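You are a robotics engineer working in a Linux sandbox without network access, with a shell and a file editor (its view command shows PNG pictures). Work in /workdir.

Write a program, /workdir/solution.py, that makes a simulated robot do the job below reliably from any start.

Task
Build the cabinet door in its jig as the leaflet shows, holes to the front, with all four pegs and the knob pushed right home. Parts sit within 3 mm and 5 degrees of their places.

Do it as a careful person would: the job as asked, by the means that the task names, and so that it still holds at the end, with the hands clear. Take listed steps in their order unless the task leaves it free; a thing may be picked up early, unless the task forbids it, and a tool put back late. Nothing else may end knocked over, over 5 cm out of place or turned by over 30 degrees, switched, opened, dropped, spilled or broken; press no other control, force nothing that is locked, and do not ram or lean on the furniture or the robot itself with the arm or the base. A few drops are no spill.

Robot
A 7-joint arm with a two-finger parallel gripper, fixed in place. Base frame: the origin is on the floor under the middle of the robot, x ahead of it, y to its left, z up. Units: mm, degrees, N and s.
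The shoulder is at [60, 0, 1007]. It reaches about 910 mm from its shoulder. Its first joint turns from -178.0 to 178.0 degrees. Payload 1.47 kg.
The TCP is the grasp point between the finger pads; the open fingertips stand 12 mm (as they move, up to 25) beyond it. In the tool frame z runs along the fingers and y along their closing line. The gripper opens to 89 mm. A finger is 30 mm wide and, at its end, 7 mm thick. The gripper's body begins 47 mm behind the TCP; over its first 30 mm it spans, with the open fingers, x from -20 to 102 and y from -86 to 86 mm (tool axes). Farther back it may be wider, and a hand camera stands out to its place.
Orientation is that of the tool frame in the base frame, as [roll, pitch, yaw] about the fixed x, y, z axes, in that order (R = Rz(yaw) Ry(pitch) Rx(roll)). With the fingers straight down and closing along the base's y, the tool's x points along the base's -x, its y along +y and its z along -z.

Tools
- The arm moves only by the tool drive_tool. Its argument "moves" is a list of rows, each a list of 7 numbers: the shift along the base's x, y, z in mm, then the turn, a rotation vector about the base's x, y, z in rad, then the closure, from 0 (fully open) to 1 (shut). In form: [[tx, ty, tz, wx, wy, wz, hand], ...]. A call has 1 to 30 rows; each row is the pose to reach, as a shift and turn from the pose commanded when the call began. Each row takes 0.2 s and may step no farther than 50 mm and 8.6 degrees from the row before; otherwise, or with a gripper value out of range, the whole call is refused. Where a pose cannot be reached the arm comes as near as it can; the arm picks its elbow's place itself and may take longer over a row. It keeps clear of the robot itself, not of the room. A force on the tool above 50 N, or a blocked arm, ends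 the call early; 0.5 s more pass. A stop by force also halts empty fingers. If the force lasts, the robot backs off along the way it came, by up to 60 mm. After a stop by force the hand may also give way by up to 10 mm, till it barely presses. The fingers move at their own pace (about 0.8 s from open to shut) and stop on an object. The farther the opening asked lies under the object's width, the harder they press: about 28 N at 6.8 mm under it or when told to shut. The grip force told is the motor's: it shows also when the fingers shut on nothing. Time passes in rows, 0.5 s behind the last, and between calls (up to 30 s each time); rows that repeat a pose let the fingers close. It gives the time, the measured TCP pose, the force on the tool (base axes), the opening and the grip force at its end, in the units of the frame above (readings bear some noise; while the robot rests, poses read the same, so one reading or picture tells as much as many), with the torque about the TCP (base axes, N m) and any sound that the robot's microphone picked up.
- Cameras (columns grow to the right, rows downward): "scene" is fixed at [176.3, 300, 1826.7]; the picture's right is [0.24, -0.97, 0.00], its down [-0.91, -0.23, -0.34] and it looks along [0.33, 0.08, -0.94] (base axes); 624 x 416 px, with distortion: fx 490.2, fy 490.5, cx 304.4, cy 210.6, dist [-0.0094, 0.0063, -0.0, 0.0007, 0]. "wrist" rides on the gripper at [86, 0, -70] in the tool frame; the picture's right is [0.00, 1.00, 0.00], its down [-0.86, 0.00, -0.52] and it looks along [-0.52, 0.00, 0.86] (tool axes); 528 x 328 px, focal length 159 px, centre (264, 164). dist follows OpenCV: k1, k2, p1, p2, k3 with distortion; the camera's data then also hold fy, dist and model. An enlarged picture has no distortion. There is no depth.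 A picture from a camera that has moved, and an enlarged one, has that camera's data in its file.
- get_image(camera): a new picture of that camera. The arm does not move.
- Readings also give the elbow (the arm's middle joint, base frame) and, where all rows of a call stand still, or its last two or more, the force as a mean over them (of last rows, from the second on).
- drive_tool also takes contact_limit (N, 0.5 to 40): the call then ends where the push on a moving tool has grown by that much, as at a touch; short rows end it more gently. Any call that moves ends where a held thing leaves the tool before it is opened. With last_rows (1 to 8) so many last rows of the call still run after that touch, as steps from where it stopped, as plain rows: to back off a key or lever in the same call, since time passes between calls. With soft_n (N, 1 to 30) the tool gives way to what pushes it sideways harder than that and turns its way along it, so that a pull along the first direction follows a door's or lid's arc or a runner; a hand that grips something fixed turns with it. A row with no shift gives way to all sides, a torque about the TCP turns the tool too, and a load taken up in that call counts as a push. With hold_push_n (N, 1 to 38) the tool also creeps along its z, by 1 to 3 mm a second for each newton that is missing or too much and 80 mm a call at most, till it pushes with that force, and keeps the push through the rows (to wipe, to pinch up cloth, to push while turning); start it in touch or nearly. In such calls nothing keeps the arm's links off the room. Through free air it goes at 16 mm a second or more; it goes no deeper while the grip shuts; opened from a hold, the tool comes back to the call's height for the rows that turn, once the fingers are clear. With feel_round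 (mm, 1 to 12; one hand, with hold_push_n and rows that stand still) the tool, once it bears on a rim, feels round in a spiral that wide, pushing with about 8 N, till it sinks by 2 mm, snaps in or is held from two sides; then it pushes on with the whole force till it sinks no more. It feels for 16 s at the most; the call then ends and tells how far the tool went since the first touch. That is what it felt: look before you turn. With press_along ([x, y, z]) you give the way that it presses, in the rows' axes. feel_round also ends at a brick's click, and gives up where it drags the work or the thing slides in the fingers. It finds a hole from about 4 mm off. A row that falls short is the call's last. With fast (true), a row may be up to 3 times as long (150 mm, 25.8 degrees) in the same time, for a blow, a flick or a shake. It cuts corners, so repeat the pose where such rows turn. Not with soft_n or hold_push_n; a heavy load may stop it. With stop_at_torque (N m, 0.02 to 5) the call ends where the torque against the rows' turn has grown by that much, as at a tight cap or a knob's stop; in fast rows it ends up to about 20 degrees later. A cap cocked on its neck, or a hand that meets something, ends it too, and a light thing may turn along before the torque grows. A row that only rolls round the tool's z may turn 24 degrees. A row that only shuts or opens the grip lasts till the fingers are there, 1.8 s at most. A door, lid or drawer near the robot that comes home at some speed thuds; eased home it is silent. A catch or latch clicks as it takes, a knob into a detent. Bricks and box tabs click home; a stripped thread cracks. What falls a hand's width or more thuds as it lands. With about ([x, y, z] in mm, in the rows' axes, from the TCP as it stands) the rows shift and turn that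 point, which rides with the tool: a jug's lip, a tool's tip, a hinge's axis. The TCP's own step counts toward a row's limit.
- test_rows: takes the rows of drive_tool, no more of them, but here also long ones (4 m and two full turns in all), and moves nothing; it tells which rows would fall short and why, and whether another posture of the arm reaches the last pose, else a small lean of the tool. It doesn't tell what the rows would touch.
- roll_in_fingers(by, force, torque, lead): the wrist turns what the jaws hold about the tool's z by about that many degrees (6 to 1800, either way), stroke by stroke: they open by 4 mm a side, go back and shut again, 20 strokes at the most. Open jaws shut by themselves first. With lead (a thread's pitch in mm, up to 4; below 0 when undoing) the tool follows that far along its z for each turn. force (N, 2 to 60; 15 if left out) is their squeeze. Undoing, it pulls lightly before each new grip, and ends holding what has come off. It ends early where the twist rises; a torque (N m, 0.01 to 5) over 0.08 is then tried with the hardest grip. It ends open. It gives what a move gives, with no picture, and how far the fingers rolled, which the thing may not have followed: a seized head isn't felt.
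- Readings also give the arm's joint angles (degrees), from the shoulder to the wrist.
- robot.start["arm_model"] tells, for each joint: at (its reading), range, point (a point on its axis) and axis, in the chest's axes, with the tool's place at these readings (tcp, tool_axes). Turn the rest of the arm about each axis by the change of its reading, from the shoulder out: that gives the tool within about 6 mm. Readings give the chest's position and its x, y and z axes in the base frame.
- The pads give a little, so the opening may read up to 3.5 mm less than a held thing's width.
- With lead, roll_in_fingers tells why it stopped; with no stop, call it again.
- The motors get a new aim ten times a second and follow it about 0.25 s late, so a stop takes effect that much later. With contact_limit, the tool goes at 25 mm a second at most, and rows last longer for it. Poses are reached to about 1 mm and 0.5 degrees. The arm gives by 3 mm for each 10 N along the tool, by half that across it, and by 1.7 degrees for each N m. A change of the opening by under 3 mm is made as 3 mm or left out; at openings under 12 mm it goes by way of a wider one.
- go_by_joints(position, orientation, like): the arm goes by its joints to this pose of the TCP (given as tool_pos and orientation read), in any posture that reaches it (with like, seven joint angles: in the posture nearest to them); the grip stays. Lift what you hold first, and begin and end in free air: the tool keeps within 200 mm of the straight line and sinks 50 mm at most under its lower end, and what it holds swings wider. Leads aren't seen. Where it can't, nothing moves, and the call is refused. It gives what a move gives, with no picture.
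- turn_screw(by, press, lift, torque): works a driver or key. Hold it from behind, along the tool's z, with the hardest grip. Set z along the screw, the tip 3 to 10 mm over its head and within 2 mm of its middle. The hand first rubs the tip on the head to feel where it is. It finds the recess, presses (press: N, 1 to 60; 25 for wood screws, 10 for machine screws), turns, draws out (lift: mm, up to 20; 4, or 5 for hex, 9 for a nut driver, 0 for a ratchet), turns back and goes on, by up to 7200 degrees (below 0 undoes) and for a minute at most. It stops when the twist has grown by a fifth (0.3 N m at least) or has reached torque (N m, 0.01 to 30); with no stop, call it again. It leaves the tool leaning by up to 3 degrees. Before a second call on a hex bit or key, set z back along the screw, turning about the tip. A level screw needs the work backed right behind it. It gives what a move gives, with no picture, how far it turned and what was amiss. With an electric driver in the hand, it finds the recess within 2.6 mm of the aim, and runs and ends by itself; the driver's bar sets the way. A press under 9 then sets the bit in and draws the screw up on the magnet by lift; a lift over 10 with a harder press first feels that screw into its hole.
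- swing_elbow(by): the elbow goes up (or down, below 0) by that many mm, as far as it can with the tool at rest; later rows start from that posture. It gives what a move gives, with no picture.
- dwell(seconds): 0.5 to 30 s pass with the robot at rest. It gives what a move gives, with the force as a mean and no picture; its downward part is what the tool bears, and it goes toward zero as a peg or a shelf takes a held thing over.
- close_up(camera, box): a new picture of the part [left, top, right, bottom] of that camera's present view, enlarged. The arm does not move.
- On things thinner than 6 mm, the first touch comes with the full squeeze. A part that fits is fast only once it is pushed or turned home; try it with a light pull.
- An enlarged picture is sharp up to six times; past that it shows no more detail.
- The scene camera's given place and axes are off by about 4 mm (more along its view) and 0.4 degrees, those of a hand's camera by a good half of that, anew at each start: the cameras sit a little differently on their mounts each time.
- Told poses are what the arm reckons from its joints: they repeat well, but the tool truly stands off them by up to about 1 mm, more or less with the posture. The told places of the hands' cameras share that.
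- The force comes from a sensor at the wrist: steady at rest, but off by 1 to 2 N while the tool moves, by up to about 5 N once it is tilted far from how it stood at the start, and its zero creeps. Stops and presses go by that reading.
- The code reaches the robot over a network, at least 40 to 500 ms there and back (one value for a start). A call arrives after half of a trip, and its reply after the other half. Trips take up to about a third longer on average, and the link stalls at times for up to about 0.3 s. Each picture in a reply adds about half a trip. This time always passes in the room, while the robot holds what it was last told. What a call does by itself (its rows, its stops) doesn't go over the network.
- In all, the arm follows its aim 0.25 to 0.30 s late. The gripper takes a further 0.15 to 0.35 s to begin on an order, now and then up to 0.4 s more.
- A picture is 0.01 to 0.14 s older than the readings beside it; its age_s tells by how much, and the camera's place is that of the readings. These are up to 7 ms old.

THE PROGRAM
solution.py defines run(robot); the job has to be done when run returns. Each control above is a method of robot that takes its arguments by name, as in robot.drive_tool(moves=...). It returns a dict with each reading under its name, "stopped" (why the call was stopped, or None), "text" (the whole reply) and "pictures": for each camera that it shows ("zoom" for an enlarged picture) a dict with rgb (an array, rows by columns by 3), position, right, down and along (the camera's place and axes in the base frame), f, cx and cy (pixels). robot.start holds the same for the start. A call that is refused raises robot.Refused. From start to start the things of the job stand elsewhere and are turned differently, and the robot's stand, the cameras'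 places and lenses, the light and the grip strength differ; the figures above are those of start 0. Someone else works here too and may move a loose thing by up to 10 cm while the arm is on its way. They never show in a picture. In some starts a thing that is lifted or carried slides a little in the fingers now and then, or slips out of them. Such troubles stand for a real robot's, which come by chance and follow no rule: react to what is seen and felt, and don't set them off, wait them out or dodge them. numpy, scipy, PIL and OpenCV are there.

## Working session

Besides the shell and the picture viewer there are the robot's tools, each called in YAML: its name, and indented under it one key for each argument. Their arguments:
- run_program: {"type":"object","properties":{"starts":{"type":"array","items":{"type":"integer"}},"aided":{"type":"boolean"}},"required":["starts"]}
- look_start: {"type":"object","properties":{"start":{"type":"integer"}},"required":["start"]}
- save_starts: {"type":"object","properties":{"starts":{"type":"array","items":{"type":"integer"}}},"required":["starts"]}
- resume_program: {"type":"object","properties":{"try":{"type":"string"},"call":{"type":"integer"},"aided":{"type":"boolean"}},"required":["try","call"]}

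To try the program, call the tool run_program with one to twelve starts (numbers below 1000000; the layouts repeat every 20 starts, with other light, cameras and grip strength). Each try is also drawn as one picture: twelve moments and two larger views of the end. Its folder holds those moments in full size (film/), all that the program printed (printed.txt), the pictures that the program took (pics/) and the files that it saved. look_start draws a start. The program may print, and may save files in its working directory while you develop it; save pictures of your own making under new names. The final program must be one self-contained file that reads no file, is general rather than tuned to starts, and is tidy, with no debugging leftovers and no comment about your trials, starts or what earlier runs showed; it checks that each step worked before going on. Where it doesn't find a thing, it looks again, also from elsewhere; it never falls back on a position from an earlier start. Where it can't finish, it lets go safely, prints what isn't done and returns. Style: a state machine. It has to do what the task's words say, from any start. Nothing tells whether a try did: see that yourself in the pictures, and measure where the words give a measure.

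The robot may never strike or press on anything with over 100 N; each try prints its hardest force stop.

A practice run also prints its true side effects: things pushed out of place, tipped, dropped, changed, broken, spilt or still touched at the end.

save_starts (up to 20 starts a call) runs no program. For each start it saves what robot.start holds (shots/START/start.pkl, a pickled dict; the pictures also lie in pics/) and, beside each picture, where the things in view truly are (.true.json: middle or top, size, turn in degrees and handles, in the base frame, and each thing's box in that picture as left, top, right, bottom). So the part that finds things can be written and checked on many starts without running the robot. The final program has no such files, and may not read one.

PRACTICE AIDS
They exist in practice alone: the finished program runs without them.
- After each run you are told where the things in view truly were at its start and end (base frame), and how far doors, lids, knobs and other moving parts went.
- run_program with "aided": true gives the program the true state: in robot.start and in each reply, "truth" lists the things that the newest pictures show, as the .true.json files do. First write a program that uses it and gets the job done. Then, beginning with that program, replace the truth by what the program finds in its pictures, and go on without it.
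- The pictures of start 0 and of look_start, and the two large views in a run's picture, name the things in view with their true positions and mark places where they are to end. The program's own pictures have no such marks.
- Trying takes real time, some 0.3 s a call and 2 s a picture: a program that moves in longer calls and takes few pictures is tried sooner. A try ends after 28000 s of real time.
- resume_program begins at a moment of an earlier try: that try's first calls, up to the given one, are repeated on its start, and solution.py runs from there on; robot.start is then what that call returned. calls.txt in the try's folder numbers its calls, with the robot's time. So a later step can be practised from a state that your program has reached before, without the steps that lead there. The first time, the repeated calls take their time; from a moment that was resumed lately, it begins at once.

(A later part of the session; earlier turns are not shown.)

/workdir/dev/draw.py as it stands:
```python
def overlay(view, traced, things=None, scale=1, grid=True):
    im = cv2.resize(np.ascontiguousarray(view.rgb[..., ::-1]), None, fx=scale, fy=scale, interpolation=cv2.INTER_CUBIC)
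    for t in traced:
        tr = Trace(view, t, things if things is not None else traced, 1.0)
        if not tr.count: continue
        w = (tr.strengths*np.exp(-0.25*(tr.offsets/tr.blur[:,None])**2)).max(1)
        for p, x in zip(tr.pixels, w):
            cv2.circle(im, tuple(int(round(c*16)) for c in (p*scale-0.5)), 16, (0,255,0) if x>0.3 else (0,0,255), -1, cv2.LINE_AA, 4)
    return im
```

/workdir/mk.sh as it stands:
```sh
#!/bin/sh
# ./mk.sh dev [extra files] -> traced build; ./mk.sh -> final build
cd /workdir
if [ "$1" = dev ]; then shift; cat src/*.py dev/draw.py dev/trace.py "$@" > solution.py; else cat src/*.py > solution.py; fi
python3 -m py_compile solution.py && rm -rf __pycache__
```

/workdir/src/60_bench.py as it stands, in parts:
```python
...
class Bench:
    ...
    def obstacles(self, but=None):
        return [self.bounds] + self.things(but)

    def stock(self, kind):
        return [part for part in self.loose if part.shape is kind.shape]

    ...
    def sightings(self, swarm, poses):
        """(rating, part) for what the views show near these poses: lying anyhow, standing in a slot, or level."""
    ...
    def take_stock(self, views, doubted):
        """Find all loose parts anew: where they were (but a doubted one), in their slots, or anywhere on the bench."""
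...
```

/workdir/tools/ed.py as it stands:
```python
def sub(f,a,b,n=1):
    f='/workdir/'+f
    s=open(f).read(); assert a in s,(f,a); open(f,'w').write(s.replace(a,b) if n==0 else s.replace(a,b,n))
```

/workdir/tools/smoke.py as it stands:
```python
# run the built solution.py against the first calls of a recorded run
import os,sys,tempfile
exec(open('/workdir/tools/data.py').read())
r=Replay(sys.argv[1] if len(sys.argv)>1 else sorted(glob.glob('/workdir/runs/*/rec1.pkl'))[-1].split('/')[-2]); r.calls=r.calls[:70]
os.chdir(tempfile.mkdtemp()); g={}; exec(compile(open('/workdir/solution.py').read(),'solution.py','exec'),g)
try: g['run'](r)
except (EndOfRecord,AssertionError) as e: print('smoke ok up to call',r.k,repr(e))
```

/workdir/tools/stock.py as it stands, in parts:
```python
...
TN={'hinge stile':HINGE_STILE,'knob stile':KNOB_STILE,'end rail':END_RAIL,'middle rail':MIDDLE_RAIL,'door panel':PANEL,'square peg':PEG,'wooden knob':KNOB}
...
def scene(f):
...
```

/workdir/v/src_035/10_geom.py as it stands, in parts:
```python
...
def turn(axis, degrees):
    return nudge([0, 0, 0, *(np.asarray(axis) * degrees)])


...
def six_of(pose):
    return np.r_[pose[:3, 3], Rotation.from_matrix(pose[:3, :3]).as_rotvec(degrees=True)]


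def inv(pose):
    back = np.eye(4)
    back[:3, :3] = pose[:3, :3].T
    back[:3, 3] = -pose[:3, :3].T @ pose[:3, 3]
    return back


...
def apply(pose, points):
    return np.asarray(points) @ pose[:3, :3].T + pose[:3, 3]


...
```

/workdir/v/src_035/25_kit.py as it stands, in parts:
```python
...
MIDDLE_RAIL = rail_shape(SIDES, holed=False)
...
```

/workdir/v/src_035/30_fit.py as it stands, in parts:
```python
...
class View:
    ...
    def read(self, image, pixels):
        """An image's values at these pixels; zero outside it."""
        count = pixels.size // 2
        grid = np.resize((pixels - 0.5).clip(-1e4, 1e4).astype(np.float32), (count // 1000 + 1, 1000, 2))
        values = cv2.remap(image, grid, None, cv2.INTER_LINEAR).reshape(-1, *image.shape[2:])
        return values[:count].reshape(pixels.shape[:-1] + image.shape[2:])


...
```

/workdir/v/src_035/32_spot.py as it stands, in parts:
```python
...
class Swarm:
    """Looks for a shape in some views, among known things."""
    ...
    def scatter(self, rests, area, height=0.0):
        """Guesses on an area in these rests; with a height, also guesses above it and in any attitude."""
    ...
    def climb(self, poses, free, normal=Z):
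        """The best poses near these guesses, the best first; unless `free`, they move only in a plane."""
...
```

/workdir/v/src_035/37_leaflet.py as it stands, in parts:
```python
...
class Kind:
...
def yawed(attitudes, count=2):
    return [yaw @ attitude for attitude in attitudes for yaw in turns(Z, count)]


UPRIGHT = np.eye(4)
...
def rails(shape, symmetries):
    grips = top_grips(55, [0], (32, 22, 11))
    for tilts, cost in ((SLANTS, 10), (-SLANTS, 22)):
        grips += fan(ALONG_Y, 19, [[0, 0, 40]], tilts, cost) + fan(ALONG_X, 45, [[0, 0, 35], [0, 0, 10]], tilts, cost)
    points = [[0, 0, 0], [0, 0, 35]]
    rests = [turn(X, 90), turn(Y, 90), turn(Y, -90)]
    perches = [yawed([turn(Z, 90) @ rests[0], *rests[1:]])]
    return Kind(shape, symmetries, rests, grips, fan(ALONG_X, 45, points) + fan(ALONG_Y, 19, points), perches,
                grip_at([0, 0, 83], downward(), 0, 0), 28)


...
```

```bash
cd /workdir && cat src/65_plan.py
```

```text
# ---------------------------------------------------------------------------
# Planning: which part to take, in which grip, and where to put it
# ---------------------------------------------------------------------------

HOVER = 60.0        # how far behind a grip the hand stops to look
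STAND_OFF = 7.0     # how far before an opening a part is lined up
SPARE_PLACES = list(itertools.product((100, 30, 0, -30, -100), (-110, -95, -125, -80, -140, -155)))   # before the jig


@dataclass(eq=False)
class Berth:
    """A place for a part, and the way into it, in the axes of the thing that takes it."""

    host: Thing
    seat: np.ndarray
    way: np.ndarray
    mouth: float            # how far from the seat the part has to enter
    lead: np.ndarray        # from where it is brought before the mouth
    final: bool = False     # it is the part's place in the door
    early: float = 0.0      # how far before the seat the part may be let go

    def __post_init__(self):
        self.nominal = self.host.pose

    def pose(self, out=0.0):
        return self.host.pose @ shift(*(-out * self.way)) @ self.seat

    @property
    def inward(self):
        return self.host.pose[:3, :3] @ self.way

    @property
    def porch(self):
        return self.host.pose @ shift(*(self.lead - (self.mouth + STAND_OFF) * self.way)) @ self.seat

    @property
    def give(self):
        """How far the host yields to a push."""
        return DOOR_GIVE * (self.seat[2, 3] - 70) * self.way[1]

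    def proud(self, part):
        """How far a part is from being right in."""
        return (self.seat[:3, 3] - apply(inv(self.host.pose), part.place)) @ self.way

    def holds(self, part, slack=0.0):
        """Whether a part is in the mouth, or within `slack` mm of it."""
        return apart(part.pose, self.pose())[0] < self.mouth + slack


@dataclass(eq=False)
class Plan:
    part: Thing
    start: np.ndarray       # the part's pose, among those that its symmetry allows
    grip: Grip
    tipped: bool = False    # the grip tips the part into that pose
    berth: Berth = None
    gap: float = 0.0        # the opening with which the hand comes to the part

    def pick(self):
        return self.start @ self.grip.pose

    @property
    def hover(self):
        return self.pick @ shift(z=-HOVER)


def slant_cost(tool):
    """A hand is best that closes level and points down, or else away from the robot."""
    return 20 * (1 + tool[2, 2]) + 60 * abs(tool[2, 1]) + 20 * max(0, -tool[:2, 2] @ unit(tool[:2, 3]))


def turning_cost(a, b):
    return 2 * (3 - np.sum(a[:3, :3] * b[:3, :3]))


def moving_cost(a, b):
    turning = turning_cost(a, b)
    return turning + 3 * (turning > 0.1) + np.linalg.norm((a - b)[:3, 3]) / 30


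def cheapest(options, surcharge):
    """Of (cost, option) pairs, the one that costs least with its surcharge, or (inf, None)."""
    best = (np.inf, None)
    for cost, option in sorted(options, key=first):
        if cost >= best[0]:
            break
        cost += surcharge(option)
        if cost < best[0]:
            best = (cost, option)
    return best


class Planner:
    """Plans the next move of one of the leaflet's steps."""

    def __init__(self, arm, bench, step):
        self.arm, self.bench, self.step = arm, bench, step
        self.postures, self.openings, self.failed = {}, {}, []
        door = joined(bench.door, bench.jig.pose) if bench.door else copy.copy(bench.jig)
        self.home = Berth(door, step.seat, Y if step.kind.plug else -Z, step.kind.mouth, -50 * Y, final=True)
        self.homes = [self.home]
        if step.kind.shape is PANEL:        # if it can't be lifted over the rails' tenons, it may pass between them
            self.home.early = 24
            self.homes.append(replace(self.home, mouth=118, early=18))
        if step.kind.shape is KNOB_STILE:   # with a finger under it, it can be set on the tenons' ends
            self.homes.append(replace(self.home, early=18))

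    def posture(self, pose):
        """The cost of the easiest posture that reaches a pose, and the wrist's roll in it."""
        key = (*(pose[:3, :3] * 8).round().ravel(), *(pose[:3, 3] / 6).round())
        if key not in self.postures:
            kinematics, fixed = self.arm.kinematics, [self.bench.bounds, *self.bench.door]
            self.postures[key] = min([(cost, joints[6]) for cost, joints in kinematics.postures(pose)
                                      if Limbs(kinematics, joints).clearance(fixed, 16) > 15], default=(np.inf, 0))
        return self.postures[key]

    def strain(self, pose):
        """What it costs the arm to reach a pose; infinite if it can't."""
        return max(0.0, self.posture(pose)[0] - 15) / 2 + 2 * max(0.0, 10 - self.arm.kinematics.slack(pose))

    def opening(self, part, pose, grip, rooms=(16, 10, 5)):
        """The widest useful opening with which the hand gets to and from a part at a pose, or 0."""
        tool, others = pose @ grip.pose, self.bench.obstacles(but=part)
        if tool[2, 2] > 0.1 or hand_at(tool, grip.width).clearance(others, 1) < 1:
            return 0
        things = others + [Thing(part.shape, pose)] * (part is not self.arm.held)
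        for room in rooms:
            gap = max(grip.width + room, 13)
            if (all(hand_at(tool @ shift(z=-back), gap).clearance(things, 1) >= 1 for back in (0, 12, 30, HOVER))
                    and all(hand_at(tool, gap - less).clearance(others, 1) >= 1 for less in range(16, room, 16))):
                return gap
        return 0

    def barred(self, part, poses):
        """Whether another loose part is in a part's way at one of these poses."""
        others = [other for other in self.bench.loose if other is not part]
        return any(Thing(part.shape, pose).clearance(others, 0) < -2.5 for pose in poses)

    def shortfall(self, part, grip, berth):
        """How far before its seat a part must be let go, for want of room for the hand; infinite if too far."""
        outs = np.arange(0, berth.early + 1 + 8 * (part is self.arm.held), 3)
        return next((out for out in outs if self.opening(part, berth.pose(out), grip)), np.inf)

    def placing_cost(self, part, grip, berth):
        """What it costs to bring a part into a berth; infinite if the hand can't."""
        before = berth.pose(berth.mouth + STAND_OFF) @ grip.pose
        cost = self.shortfall(part, grip, berth) if self.arm.kinematics.slack(before) > 0 else np.inf
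        if cost < np.inf:
            cost += max(self.strain(berth.porch @ grip.pose), self.strain(before)) + 40 * (berth in self.homes[1:])
        beyond = [shift(z=25) @ before] + [before @ shift(z=-HOVER)] * (not berth.final)
        return cost + 16 * sum(cost < np.inf and self.strain(pose) == np.inf for pose in beyond)

    def spare_places(self, part, attitude):
        """(room, berth) for a part on the bench, the roomiest first."""
        berths = [Berth(copy.copy(self.bench.jig), shift(x, y) @ resting(part.shape, attitude), -Z, 0, 20 * Z)
                  for x, y in SPARE_PLACES]
        rooms = [Thing(part.shape, berth.pose()).clearance(self.bench.things(but=part), 45) for berth in berths]
        return sorted(zip(rooms, berths), key=lambda entry: -entry[0])

    def free_slots(self, part):
        rack, seats = self.bench.slots(part.shape)
        others = [thing for thing in self.bench.things(but=part) if thing is not rack]
        return [Berth(copy.copy(rack), seat @ yaw, -Z, 0 if part.shape is PEG else 28, 20 * Z)
                for seat in seats for yaw in turns(Z, 2)
                if part.shape is not KNOB and Thing(part.shape, rack.pose @ seat).clearance(others, 5) >= 5]

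    def ledges(self, part):
        """Berths with room for a finger under a part: the rails' empty rack, their tenons, or the jig's blocks."""
        if part.shape is not self.step.kind.shape or part.shape not in (PANEL, *STILES):
            return []
        if part.shape is PANEL:
            leaning = shift(0, 42, 34) @ turn(X, -30) @ shift(0, -48, 3) @ turn(Z, -90) @ turn(X, 90)
            return [Berth(copy.copy(self.bench.fixtures[RAIL_RACK]), shift(y=y) @ leaning, -Z, 0, 20 * Z)
                    for y in (-55, -15)]
        if self.bench.door:
            return [replace(self.homes[-1], seat=self.step.seat @ turn(Z, 180), final=False)]
        leaning = shift(0, 34.5, 80) @ turn(X, -12) @ shift(0, FACE, 22.5)
        return [Berth(copy.copy(self.bench.jig), leaning @ yaw, -Z, 0, 20 * Z) for yaw in turns(Z, 2)]

    def perches(self, part):
        """Groups of berths where a part can be set down for a new grip, the best first."""
        spare = [[berth for attitude in attitudes for room, berth in self.spare_places(part, attitude)[:2] if room > 6]
                 for attitudes in self.bench.kinds[part.shape].perches]
        yield spare.pop(0) if part.shape in STILES else self.free_slots(part)
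        yield from [self.ledges(part), *spare]

    def stances(self, part):
        """A part's pose; for an upright panel also that tipped toward the robot, as far as its slot lets it."""
        foot = shift(*part.place[:2], BENCH_TOP + 17) @ turned_like(self.bench.jig.pose)
        upright = part.shape is PANEL and abs(part.pose[2, 1]) < 0.025
        return [part.pose] + [foot @ turn(X, 3.5) @ inv(foot) @ part.pose] * bool(upright)

    def _best(self, parts, grips, berths, useful=lambda berth: True):
        """The cheapest plan that takes one of the parts to one of the useful berths, or None."""
        useful = functools.lru_cache(maxsize=None)(useful)
        scene = np.array([part.pose for part in self.bench.loose]).tobytes()
        seats = [(berth.pose(), berth) for berth in berths]
        slants = {grip: [(slant_cost(seat @ grip.pose), berth) for seat, berth in seats
                         if seat[2] @ grip.pose[:, 2] < 0.1] for grip in grips}
        least = {grip: min(map(first, options)) for grip, options in slants.items() if options}

        def berth_cost(part, grip, berth):
            cost = self.placing_cost(part, grip, berth) + turning_cost(berth.pose(), self.home.pose())
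            return cost if cost < np.inf and useful(berth) else np.inf

        @functools.lru_cache(maxsize=None)
        def placing(part, grip):
            return cheapest(slants[grip], lambda berth: berth_cost(part, grip, berth))

        def surcharge(plan):
            key = (scene, plan.start.tobytes(), plan.grip)
            if key not in self.openings:
                rooms = (36, 28, 22, 16) if plan.grip.skew else (24, 18) if plan.tipped else (16, 10, 5)
                self.openings[key] = self.arm.kinematics.slack(plan.pick) > 0 and self.opening(
                    plan.part, plan.part.pose, Grip(inv(plan.part.pose) @ plan.pick, plan.grip.width), rooms)
            plan.gap = self.openings[key]
            cost, plan.berth = placing(plan.part, plan.grip) if plan.gap else (np.inf, None)
            if plan.berth:
                roll = self.posture(plan.berth.porch @ plan.grip.pose)[1] - self.posture(plan.pick)[1]
                cost += abs(roll) / 30 + 2 * max(plan.grip.width + 16 - plan.gap, 0)
                cost += max(self.strain(plan.hover), self.strain(plan.pick)) - least[plan.grip]
            return cost

        parts = [part for part in parts if not self.barred(part, [shift(z=z) @ part.pose for z in range(6, 70, 4)])]
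        starts = [(part, pose @ symmetry, pose is not part.pose) for part in parts for pose in self.stances(part)
                  for symmetry in self.bench.kinds[part.shape].symmetries]
        plans = [Plan(part, start @ grip.tip, grip, tipped) for part, start, tipped in starts for grip in least
                 if start[2] @ grip.tip @ grip.pose[:, 2] < 0.1]
        return cheapest([(plan.grip.cost + least[plan.grip] + 8 * plan.tipped + slant_cost(plan.pick)
                          + moving_cost(self.arm.pose, plan.pick), plan) for plan in plans], surcharge)[1]

    def _homeward(self, parts, groups):
        """A plan to the door, else to a perch from which one leads on, among so many groups; or None."""
        way_in = [self.home.pose(out) for out in np.arange(0, self.home.mouth + 2 * STAND_OFF, 4)]
        plan = self._best([part for part in parts if not self.barred(part, way_in)], self.step.kind.grips, self.homes)
        for part in parts:
            for rank, berths in zip(range(0 if plan else groups), self.perches(part)):
                if plan := self._via(part, berths, lambda: self._homeward([part], rank)):
                    break
        return plan

    def _leads_on(self, part, berth, sequel):
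        """Whether a function finds a plan once a part has been put into a berth."""
        pose, part.pose = part.pose, berth.pose()
        self.bench.let_settle(part)
        plan, part.pose = sequel(), pose
        return plan is not None

    def _via(self, part, berths, sequel):
        """A plan that takes a part to one of the berths, such that a function then finds a plan; or None."""
        handles = self.bench.kinds[part.shape].handles
        return self._best([part], handles, berths, lambda berth: self._leads_on(part, berth, sequel))

    def _drag(self, part):
        """A plan that slides a part under the shut fingertips to where it has the most room, or None.

        A stile that stands top down is dragged across instead, which topples it."""
        jig, things, obstacles = self.bench.jig.pose, self.bench.things(but=part), self.bench.obstacles(but=part)

        def room(way):
            moved = Thing(part.shape, shift(*way) @ part.pose)
            return moved.clearance(things, 30) - max(0, -200 - apply(inv(jig), moved.corners)[:, 1].min()) * 3

        def free(tool):
            return hand_at(tool, 0).clearance(obstacles, 2) > 1.5 and self.strain(tool) < 60

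        def passable(way, tool):
            return all(room(share * way) > min(room(0 * way), 0) - 1.5 and free(shift(*share * way) @ tool)
                       for share in np.linspace(0, 1, 5))

        tops = [shift(*point + 200 * Z * (1 - share)) @ turned_like(jig)
                for point in (part.place, part.place - 12 * jig[:3, 1])
                if (share := part.entry(point + 200 * Z, [point])[0]) < 1]
        tools = [top @ on_fingertips(downward(yaw, tilt) @ turn(Z, roll)) for tilt in (0, 15, 30, 42, 55)
                 for top in tops for roll in (0, 90, -90) for yaw in (0, 90, -90, 180) if tilt or not roll]
        tools = [tool for tool in tools if free(tool) and free(tool @ shift(z=-HOVER))]
        ways = [far * (jig @ yaw)[:3, 0] for yaw in turns(Z, 8) for far in (15, 25, 40, 60, 90, 130)]
        gains = [(room(way) - room(0 * way) - np.linalg.norm(way) / 20, way) for way in ways]
        if part.shape in STILES and part.pose[2, 2] < -0.9:
            gains = [(np.inf, np.copysign(30, -120 - apply(inv(jig), part.place)[1]) * jig[:3, 1])]
        for (gain, way), tool in itertools.product(sorted(gains, key=first, reverse=True), tools):
            if gain > 2 and passable(way, tool):
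                berth = Berth(copy.copy(self.bench.jig), inv(jig) @ shift(*way) @ part.pose, -Z, 0, 0 * Z)
                return Plan(part, part.pose, Grip(inv(part.pose) @ tool, 0), berth=berth)
        return None

    def _onward(self, parts):
        """A plan that brings one of the parts nearer to the door, if need be by dragging it; or None."""
        if plan := self._homeward(parts, 3):
            return plan
        for plan in filter(None, map(self._drag, parts)):
            if self._leads_on(plan.part, plan.berth, lambda: self._homeward([plan.part], 2)):
                return plan
        return None

    def plan(self):
        """Bring a part of the step's kind nearer to the door, or else move a part that is in its way."""
        parts = self.bench.stock(self.step.kind)
        if plan := self._onward(parts):
            return plan
        seated = Thing(self.step.kind.shape, self.home.pose())
        for other in self.bench.loose:
            if other.clearance([seated] + [part for part in parts if part is not other], 45) < 45:
                for berths in self.perches(other):
                    if plan := self._via(other, berths, lambda: self._onward(parts)):
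                        return plan
        if plan := next(filter(None, map(self._drag, parts)), None):
            return plan
        raise Trouble(f'there is no way to grip the {self.step.name}')

    def room_to_tip(self, plan):
        """The nearest pose at which a part that is gripped askew has room to tip straight."""
        arm, obstacles = self.arm, self.bench.obstacles(but=plan.part)
        lag = max(apply(plan.start @ inv(plan.grip.tip) - plan.start, plan.part.shape.corners), key=np.linalg.norm)
        ways = [lag * [share, share, 0] + rise * Z for share in (0, 0.4, 0.8, 1.2) for rise in range(10, 130, 10)]
        poses = [shift(*way) @ arm.aim for way in sorted(ways, key=np.linalg.norm)]
        return max(poses, key=lambda pose: arm.clearance(pose, obstacles, 5))

    def stops(self, porch):
        """The hand's poses on the way to a porch.

        The tray is near the bench's edge, so what is taken there goes behind it first; the knob is turned there."""
        arm, part, tray = self.arm, self.arm.held, self.bench.fixtures[TRAY]
        x, y, _ = apply(inv(tray.pose), part.place)
        if not self.bench.kinds[part.shape].plug or x < -150 or y > 30:
            return []
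        place = shift(*apply(tray.pose, [min(x, 0), 45, 80]))
        ends = [(arm.pose, arm.joints[6])]
        ends += [(porch @ arm.grip.pose, self.posture(porch @ arm.grip.pose)[1])] * (part.shape is KNOB)
        stops = [(place @ turned_like(tool @ arm.in_hand) @ arm.grip.pose, roll) for tool, roll in ends]
        return [stop for stop, roll in stops if self.strain(stop) < 15 and abs(self.posture(stop)[1] - roll) < 120
                and arm.clearance(stop, self.bench.obstacles(but=part), arm.ROOM) >= arm.ROOM]

    def plan_anew(self, failed):
        """For the part in the hand: a plan to a berth in place of a failed one, mostly for a new grip; or None."""
        arm, part = self.arm, self.arm.held
        grips = [Grip(symmetry @ arm.grip.pose, arm.gap) for symmetry in self.bench.kinds[part.shape].symmetries]
        untried = self.homes if failed.final and self.placing_cost(part, arm.grip, failed) == np.inf else []
        self.failed.append(failed.pose())
        for berths in itertools.chain([untried], self.perches(part)) if len(self.failed) < 4 else []:
            berths = [berth for berth in berths
                      if berth.final or all(apart(berth.pose(), pose)[0] > 9 for pose in self.failed)]
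            options = [(slant_cost(berth.pose() @ grip.pose), Plan(part, arm.pose @ inv(grip.pose), grip, berth=berth))
                       for grip in grips for berth in berths]
            if plan := cheapest(options, lambda plan: self.placing_cost(part, plan.grip, plan.berth))[1]:
                return plan
        return None
```

```bash
cd /workdir && export OMP_NUM_THREADS=1 && python3 tools/stock.py grab 039_start316 && ls data | grep 039 && for f in data/stock_039_start316_*; do python3 tools/stock.py $f; done; sed -n 224,275p runs/039_start321/log.txt | grep -v TRUE | cut -c1-170
```

```text
stock_039_start316_140.pkl
stock_039_start316_40.pkl
039_start316_140 middle rail 26s ok
039_start316_40 hinge stile 23s ok
  M017 sight 0.66 MIDDLE_RAIL at [-245.5  -59.7  123.9] d [-0.2  0.2  0.3] [ 0.1 -0.1  0.1] err [-0.2  0.  -0.1] host [ 0.1 -0.1  0.3 -0.  -0.   0. ] proud 34.6
   #147 t288 drive n1 [ 0.2 -0.2 -0. ] r0 {'contact_limit': 6.0} -> [-245.   -59.7  171.8] F [-1 -1 -1] gap 18.7  
   #148 t291 drive n13 [  0.    0.  -19.1] r0 {'contact_limit': 5.0} -> [-245.   -60.1  153. ] F [ 0  0 -1] gap 18.7  
   #149 t295 drive n13 [ -0.    0.  -19.1] r0 {'contact_limit': 5.0} -> [-245.4  -59.6  137. ] F [0 0 0] gap 18.7 stopped in row 13: touch  
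== release middle rail cpu 76 
   #150 t296 drive n1 [0. 0. 0.] r0  -> [-245.4  -59.6  137. ] F [0 0 0] gap 34.7  
   #151 t298 drive n5 [ 0.6  0.2 60. ] r0  -> [-244.5  -59.7  197.2] F [0 0 0] gap 35.1  
== look_around middle rail cpu 76 
   #152 t299 drive n2 [ 0.  0. 25.] r0  -> [-244.5  -59.3  222.3] F [0 0 0] gap 35.1  
   #153 t303 drive n14 [284.5 -60.3  87.8] r93  -> [  40.  -119.7  309.3] F [-1 -1  0] gap 34.7  
   #154 t304 drive n1 [0. 0. 0.] r0  -> [  40.1 -119.6  309.4] F [-1 -1  0] gap 88.9  
   #158 t308 drive n5 [-40.  139.8  10.4] r25  -> [  1.5  19.8 320.9] F [0 0 0] gap 88.9  
   #161 t313 drive n19 [-120.6 -249.9  -65.4] r131  -> [-119.9 -229.6  254.9] F [-1 -1  0] gap 88.9  
   #164 t318 drive n19 [173.6  52.6  18.9] r131  -> [  53.6 -177.5  273.7] F [0 0 0] gap 88.9  
   #165 t323 drive n19 [246.3 -52.7 -18.9] r131  -> [ 299.9 -230.3  254.3] F [0 0 0] gap 88.9  
  M018 stock 10 mounts [array([-0.6, -0.2, -2.2, -0.2,  0.2, -0.3]), array([ 5.1, -4. , -1.5,  0.3,  0. ,  0.2])] 
  found MIDDLE_RAIL 0.51 [-246.  -60.   89.   -0.   -0.    0.] err [-1.   0.   0.3]
== approach middle rail cpu 88 
   #170 t337 drive n1 [0. 0. 0.] r0  -> [ 299.5 -230.4  255. ] F [-1  0  0] gap 35.1  
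   #171 t342 drive n16 [-546.4  170.4   37.4] r45  -> [-246.7  -60.4  292.2] F [0 0 0] gap 35.1  
   #172 t344 drive n6 [  0.    0.1 -85. ] r0  -> [-246.6  -59.2  207.1] F [0 0 0] gap 35.1  
  M019 confirm True 62/ 63 MIDDLE_RAIL at [-246.2  -60.1   89.5] d [ 0.2 -0.3  0.2] [-0.   0.1 -0.2] err [-0.9 -0.3  0.5]
== grasp middle rail cpu 89 grip w19 c3 gap 35 [-0. -0. -1.] HOME
   #174 t346 drive n1 [ 0.5 -0.3  0.2] r0  -> [-246.2  -60.3  207.7] F [-1  0  0] gap 35.1  
   #175 t349 drive n3 [ -0.1  -0.1 -60. ] r0 {'contact_limit': 8.0} -> [-245.9  -60.   147.4] F [-1  0  0] gap 35.1  
   #176 t350 drive n1 [0. 0. 0.] r0  -> [-245.9  -60.2  147.3] F [ 0 -1  0] gap 18.7  
   #177 t352 drive n2 [ 0.  0. 35.] r0 {'contact_limit': 38.0} -> [-246.3  -60.2  182.5] F [ 0 -1 -1] gap 18.7  
== carry middle rail cpu 89 
   #178 t354 drive n2 [ 0.  0. 25.] r0  -> [-245.9  -60.3  207.8] F [-1  0 -1] gap 18.7  
   #179 t356 drive n7 [246.1  10.1  25.5] r0  -> [  0.4 -49.5 232.4] F [-1  0 -1] gap 18.7  
  M020 sight 0.69 MIDDLE_RAIL at [ -0.1 -50.1 174.9] d [-0.5 -0.4  0.5] [0.2 0.1 0. ] err [-0.1  0.5  0.9] host [-0.4  0.6  0.3  0.1  0.  -0.1] proud 34.7
== fit middle rail cpu 89 
   #183 t360 drive n3 [-0.  50.5 -0.1] r0 {'contact_limit': 6.0} -> [ -0.2   0.5 233. ] F [-1 -1 -1] gap 18.7  
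  M021 sight 0.74 MIDDLE_RAIL at [ -0.    0.2 175.2] d [ 0.6  0.3 -0.3] [0. 0. 0.] err [-0.1 -0.1  0.2] host [-0.4  0.5  0.3  0.2  0.  -0.1] proud 35.0
   #187 t362 drive n1 [-0.6 -0.4 -0. ] r0 {'contact_limit': 6.0} -> [ -0.2   0.4 232.8] F [-1 -1 -1] gap 18.7  
   #188 t365 drive n13 [ -0.    0.  -18.9] r0 {'contact_limit': 5.0} -> [ -0.9   0.2 213.7] F [0 0 0] gap 18.7  
   #189 t369 drive n13 [ -0.    0.  -18.9] r0 {'contact_limit': 5.0} -> [ -0.7   0.4 198.1] F [ 0 -1  0] gap 18.7 stopped in row 13: touch  
== release middle rail cpu 89 
   #190 t371 drive n1 [0. 0. 0.] r0  -> [ -0.8   0.5 198.1] F [ 0 -1  0] gap 35.1  
   #191 t372 drive n5 [-0.1  0.  60. ] r0  -> [ -0.7  -0.  258.3] F [-1  0  0] gap 35.1  
== check middle rail cpu 89 
```

```bash
cd /workdir && export OMP_NUM_THREADS=1 && cat > /tmp/s316.py <<'E'
import sys
sys.argv=['x','grab']
exec(open('/workdir/tools/stock.py').read())
b,views,loose,st=scene('data/stock_039_start316_140.pkl')
J=b.jig.pose
print([(t['name'],apply(inv(J),t['centre']).round()) for t in loose])
b.take_stock(views,None)
for p in b.loose: print([k for k in TN if TN[k] is p.shape][0],six_of(inv(J)@p.pose).round())
b.loose=[p for p in b.loose if p.shape is not MIDDLE_RAIL]
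kind=b.kinds[MIDDLE_RAIL]
for rests in (kind.rests, kind.rests+[UPRIGHT]):
  for k in range(4):
    swarm=Swarm(views,kind.shape,b.obstacles())
    poses=swarm.climb(swarm.scatter(rests,b.top,40),free=True)
    f=sorted(b.sightings(swarm,poses),key=first,reverse=True)
    print(len(rests),[(round(r,2),six_of(inv(J)@p.pose).round()) for r,p in f[:2]])
E
python3 /tmp/s316.py
```

```text
[('knob stile', array([ -20., -186.,   22.])), ('middle rail', array([-104.,  -56.,   83.])), ('end rail', array([-246.,   20.,   89.])), ('door panel', array([259., -45.,  68.])), ('door panel', array([260.,  25.,  68.])), ('square peg', array([ 193., -144.,   26.])), ('square peg', array([ 225., -142.,   26.])), ('square peg', array([ 270., -141.,   26.])), ('square peg', array([ 320., -140.,   26.])), ('wooden knob', array([ 423., -142.,   11.]))]
end rail [-245.   20.   89.    0.   -0. -180.]
door panel [260. -45.  69.   0.   0.  -0.]
door panel [260.  25.  69.  -0.   0.  -0.]
knob stile [ -19. -186.   23.   -0.   -0.   -1.]
square peg [ 193. -143.   26.  126.   -3.  125.]
square peg [ 226. -142.   26.   -0.    0.   -1.]
square peg [ 271. -140.   26.   -6.  179.   -0.]
square peg [ 320. -140.   26.   -0.   -1.    0.]
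middle rail [-104.  -56.   83.    0.   -0.    1.]
wooden knob [ 422. -142.   11.   39.  -29.  159.]
3 [(np.float64(0.14), array([ 22.,  -6., 108.,  12., -90., -12.])), (np.float64(0.12), array([  57.,   -6.,  109., -119.,   15., -119.]))]
3 [(np.float64(0.41), array([-104.,  -56.,   83., -180.,   -2.,   -0.])), (np.float64(0.16), array([-22.,  -6., 108.,  12.,  89.,  12.]))]
3 [(np.float64(0.16), array([   3.,   -6.,  108., -120.,  -16.,  119.])), (np.float64(0.11), array([  47.,   -9.,  120., -105.,   18., -133.]))]
3 [(np.float64(0.43), array([-104.,  -56.,   83.,    0.,    0., -179.])), (np.float64(0.14), array([  17.,   -8.,  116., -119.,   16., -120.]))]
4 [(np.float64(0.43), array([-104.,  -56.,   83.,    0.,    0., -179.])), (np.float64(0.29), array([-104.,  -57.,   87.,    0.,    0., -179.]))]
4 [(np.float64(0.43), array([-104.,  -56.,   83.,    0.,    0., -179.])), (np.float64(0.43), array([-104.,  -56.,   83.,    0.,    0., -179.]))]
4 [(np.float64(0.42), array([-104.,  -56.,   83.,    0.,   -0.,    1.])), (np.float64(0.14), array([  33.,   -6.,  108., -119.,   15., -120.]))]
4 [(np.float64(0.43), array([-104.,  -56.,   83.,    0.,    0., -179.])), (np.float64(0.15), array([   7.,   -6.,  108., -120.,  -16.,  119.]))]
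```

```bash
cd /workdir && export OMP_NUM_THREADS=1 && python3 - <<'E'
exec(open('tools/ed.py').read())
sub('src/37_leaflet.py',"""    rests = [turn(X, 90), turn(Y, 90), turn(Y, -90)]
    perches = [yawed([turn(Z, 90) @ rests[0], *rests[1:]])]
    return Kind(shape, symmetries, rests,""","""    on_edge = [turn(Y, 90), turn(Y, -90)]
    rests, perches = [turn(X, 90), *on_edge, UPRIGHT], [yawed([turn(Z, 90) @ turn(X, 90), *on_edge])]
    return Kind(shape, symmetries, rests,""")
E
grep -n "rests" src/*.py tools/*.py | cut -c1-170; cat tools/stockall.sh; python3 tools/stock.py grab 039_start317 039_start318 039_start319 039_start322 039_start325 039_start330 039_start321 039_start323; ls data/stock_* | wc -l
```

```text
src/32_spot.py:105:    def scatter(self, rests, area, height=0.0):
src/32_spot.py:106:        """Guesses on an area in these rests; with a height, also guesses above it and in any attitude."""
src/32_spot.py:108:        rests = np.array([resting(self.shape, rest) for rest in rests])
src/32_spot.py:109:        which = CHANCE.integers(len(rests), size=10 * count)
src/32_spot.py:111:        places[:, 2] = rests[which, 2, 3] + CHANCE.exponential(height, len(which)) * (CHANCE.random(len(which)) < 0.7)
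src/32_spot.py:117:        yaws = nudges(-rests[which[chosen], :3, 3], np.outer(CHANCE.uniform(0, 360, count), Z))
src/32_spot.py:118:        return nudges(places[chosen], tumbles) @ yaws @ rests[which[chosen]]
src/37_leaflet.py:24:    rests: list             # turns in which it lies still
src/37_leaflet.py:91:    rests, perches = [turn(X, 90), *on_edge, UPRIGHT], [yawed([turn(Z, 90) @ turn(X, 90), *on_edge])]
src/37_leaflet.py:92:    return Kind(shape, symmetries, rests, grips, fan(ALONG_X, 45, points) + fan(ALONG_Y, 19, points), perches,
src/50_arm.py:50:        self.readings = 1       # on how many readings the aim rests
src/60_bench.py:73:        ups = [(attitude @ symmetry @ inv(rest))[:3, 2] for rest in kind.rests for symmetry in kind.symmetries]
src/60_bench.py:153:                        poses = swarm.climb(swarm.scatter(kind.rests, self.top, 40), free=True)
tools/stock1.py:6:    sw=Swarm(views,KNOB_STILE,b.obstacles()); b.add(sw,sw.climb(sw.scatter(ks.rests,b.top,40),True),.3)
tools/stock1.py:10:        P=sw.climb(sw.scatter(st.kind.rests,b.top,40),True)
#!/bin/sh
# stockall.sh out files...
export OMP_NUM_THREADS=1; o=$1; shift
ls "$@" | xargs -P 2 -n 4 python3 /workdir/tools/stock.py > $o 2>&1
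echo "$(grep -c ' ok$' $o) ok of $(wc -l < $o)"; grep -v ' ok$' $o | sort
115
```

```bash
cd /workdir && sh tools/stockall.sh /tmp/o_new data/stock_* | cut -c1-220
```

```text
Still running in the background as job /tmp/bash_jobs.1000/066f6c515a88 (pid 7235).
```

```bash
cat /tmp/bash_jobs.1000/066f6c515a88/stdout
```

```text
88 ok of 115
026_start100_474 knob 5s FALSE wooden knob [ 472. -148. 21. 4. 125. 124.]
026_start116_38 hinge stile 25s FALSE square peg [ 423. -134. 24. -95. -54. 59.]
026_start116_432 knob 8s MISSED wooden knob [ 246. -539. -729.] t73
026_start117_409 knob 9s MISSED wooden knob [ 156. -409. -729.] t73
029_start157_133 left panel 16s MISSED end rail [ 116. -133. 22.] t90
029_start157_587 knob 6s MISSED end rail [ 118. -150. 22.] t90
029_start157_627 knob 12s MISSED end rail [ 118. -152. 22.] t90; MISSED wooden knob [ 99. -124. 11.] t73
029_start163_141 left panel 19s MISSED door panel [ -90. -110. 31.] t152
030_start200_171 left panel 19s MISSED door panel [-466. -317. -737.] t180
030_start202_176 left panel 21s MISSED door panel [ -39. -101. 30.] t153
030_start203_170 left panel 19s MISSED door panel [ 114. -104. 30.] t153
030_start205_170 left panel 26s MISSED door panel [-77. -76. 35.] t33
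030_start207_169 left panel 26s MISSED door panel [ 65. -84. 27.] t152
030_start210_144 left panel 21s MISSED door panel [ 9. -86. 23.] t25
030_start210_174 left panel 25s FALSE knob stile [ -17. -194. 9. 90. -1. -2.]; FALSE square peg [ 331. -144. 26. -2. 1. 1.]; FALSE square peg [ 225. -138. 26. 1. 0. -3.]; FALSE door panel [ 36. -97. 4. 73. 63. 63.]; FALS
030_start218_262 left panel 25s MISSED door panel [244. -49. 80.] t94
031_start220_149 left panel 18s MISSED door panel [-556. -661. -737.] t0
031_start220_193 right panel 30s MISSED door panel [-556. -661. -737.] t0
031_start227_226 right panel 21s MISSED door panel [152. -75. 26.] t28
031_start227_272 right panel 22s MISSED door panel [-128. -101. 31.] t27
032_start221_90 middle rail 18s FALSE end rail [-245. 20. 89. 0. 0. -179.]; FALSE door panel [260. -45. 69. -0. -0. -0.]; FALSE door panel [260. 25. 69. -0. 0. -0.]; FALSE knob stile [ 11. -170. 23. 0. 0. -1.]; FALSE mid
032_start226_138 left panel 23s MISSED door panel [ 36. -93. 25.] t20
032_start229_200 left panel 24s MISSED door panel [249. 116. 20.] t16; MISSED door panel [256. 67. 23.] t19
039_start319_401 knob stile 12s FALSE knob stile [ -11. -171. 10. 90. -3. -3.]; FALSE wooden knob [ 441. -128. 11. -24. 1. 73.]; FALSE square peg [ 234. -141. 26. -1. 0. 176.]; FALSE square peg [ 203. -137. 26. 0. 0. 179
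039_start321_581 knob 5s FALSE wooden knob [ 495. -157. 20. 6. 125. 124.]
039_start322_285 right panel 22s MISSED door panel [353. -44. 66.] t90
039_start330_256 left panel 20s MISSED door panel [262. -42. 68.] t86
```

```bash
cd /workdir && export OMP_NUM_THREADS=1 && ./mk.sh dev && python3 tools/smoke.py 028_start148 2>&1 | tail -3; ./mk.sh && awk 'length>120' solution.py | wc -l && wc -l solution.py && grep -n -i "truth\|open(\|pickle\|debug\|log(" solution.py | head
```

```text
smoke ok up to call 70 EndOfRecord()
0
2224 solution.py
338:        self.image = 100 * np.log(cv2.GaussianBlur(self.rgb.astype(np.float32), (0, 0), 0.7) + 25)
355:        return 100 * np.log(smooth + 5) @ np.float32([[1, 1.2, 0], [0, -2, 0], [-1, 0.8, 1]])
433:        self.strengths = np.clip(np.log(contrast / 2 + 1e-6) / 2, 0, 1) ** 0.7
563:    clear = np.clip(np.log(contrast / 2.5 + 1e-6) / 1.5, 0, 1) * (contrast >= 1.1 * cv2.blur(contrast, (5, 5)))
```

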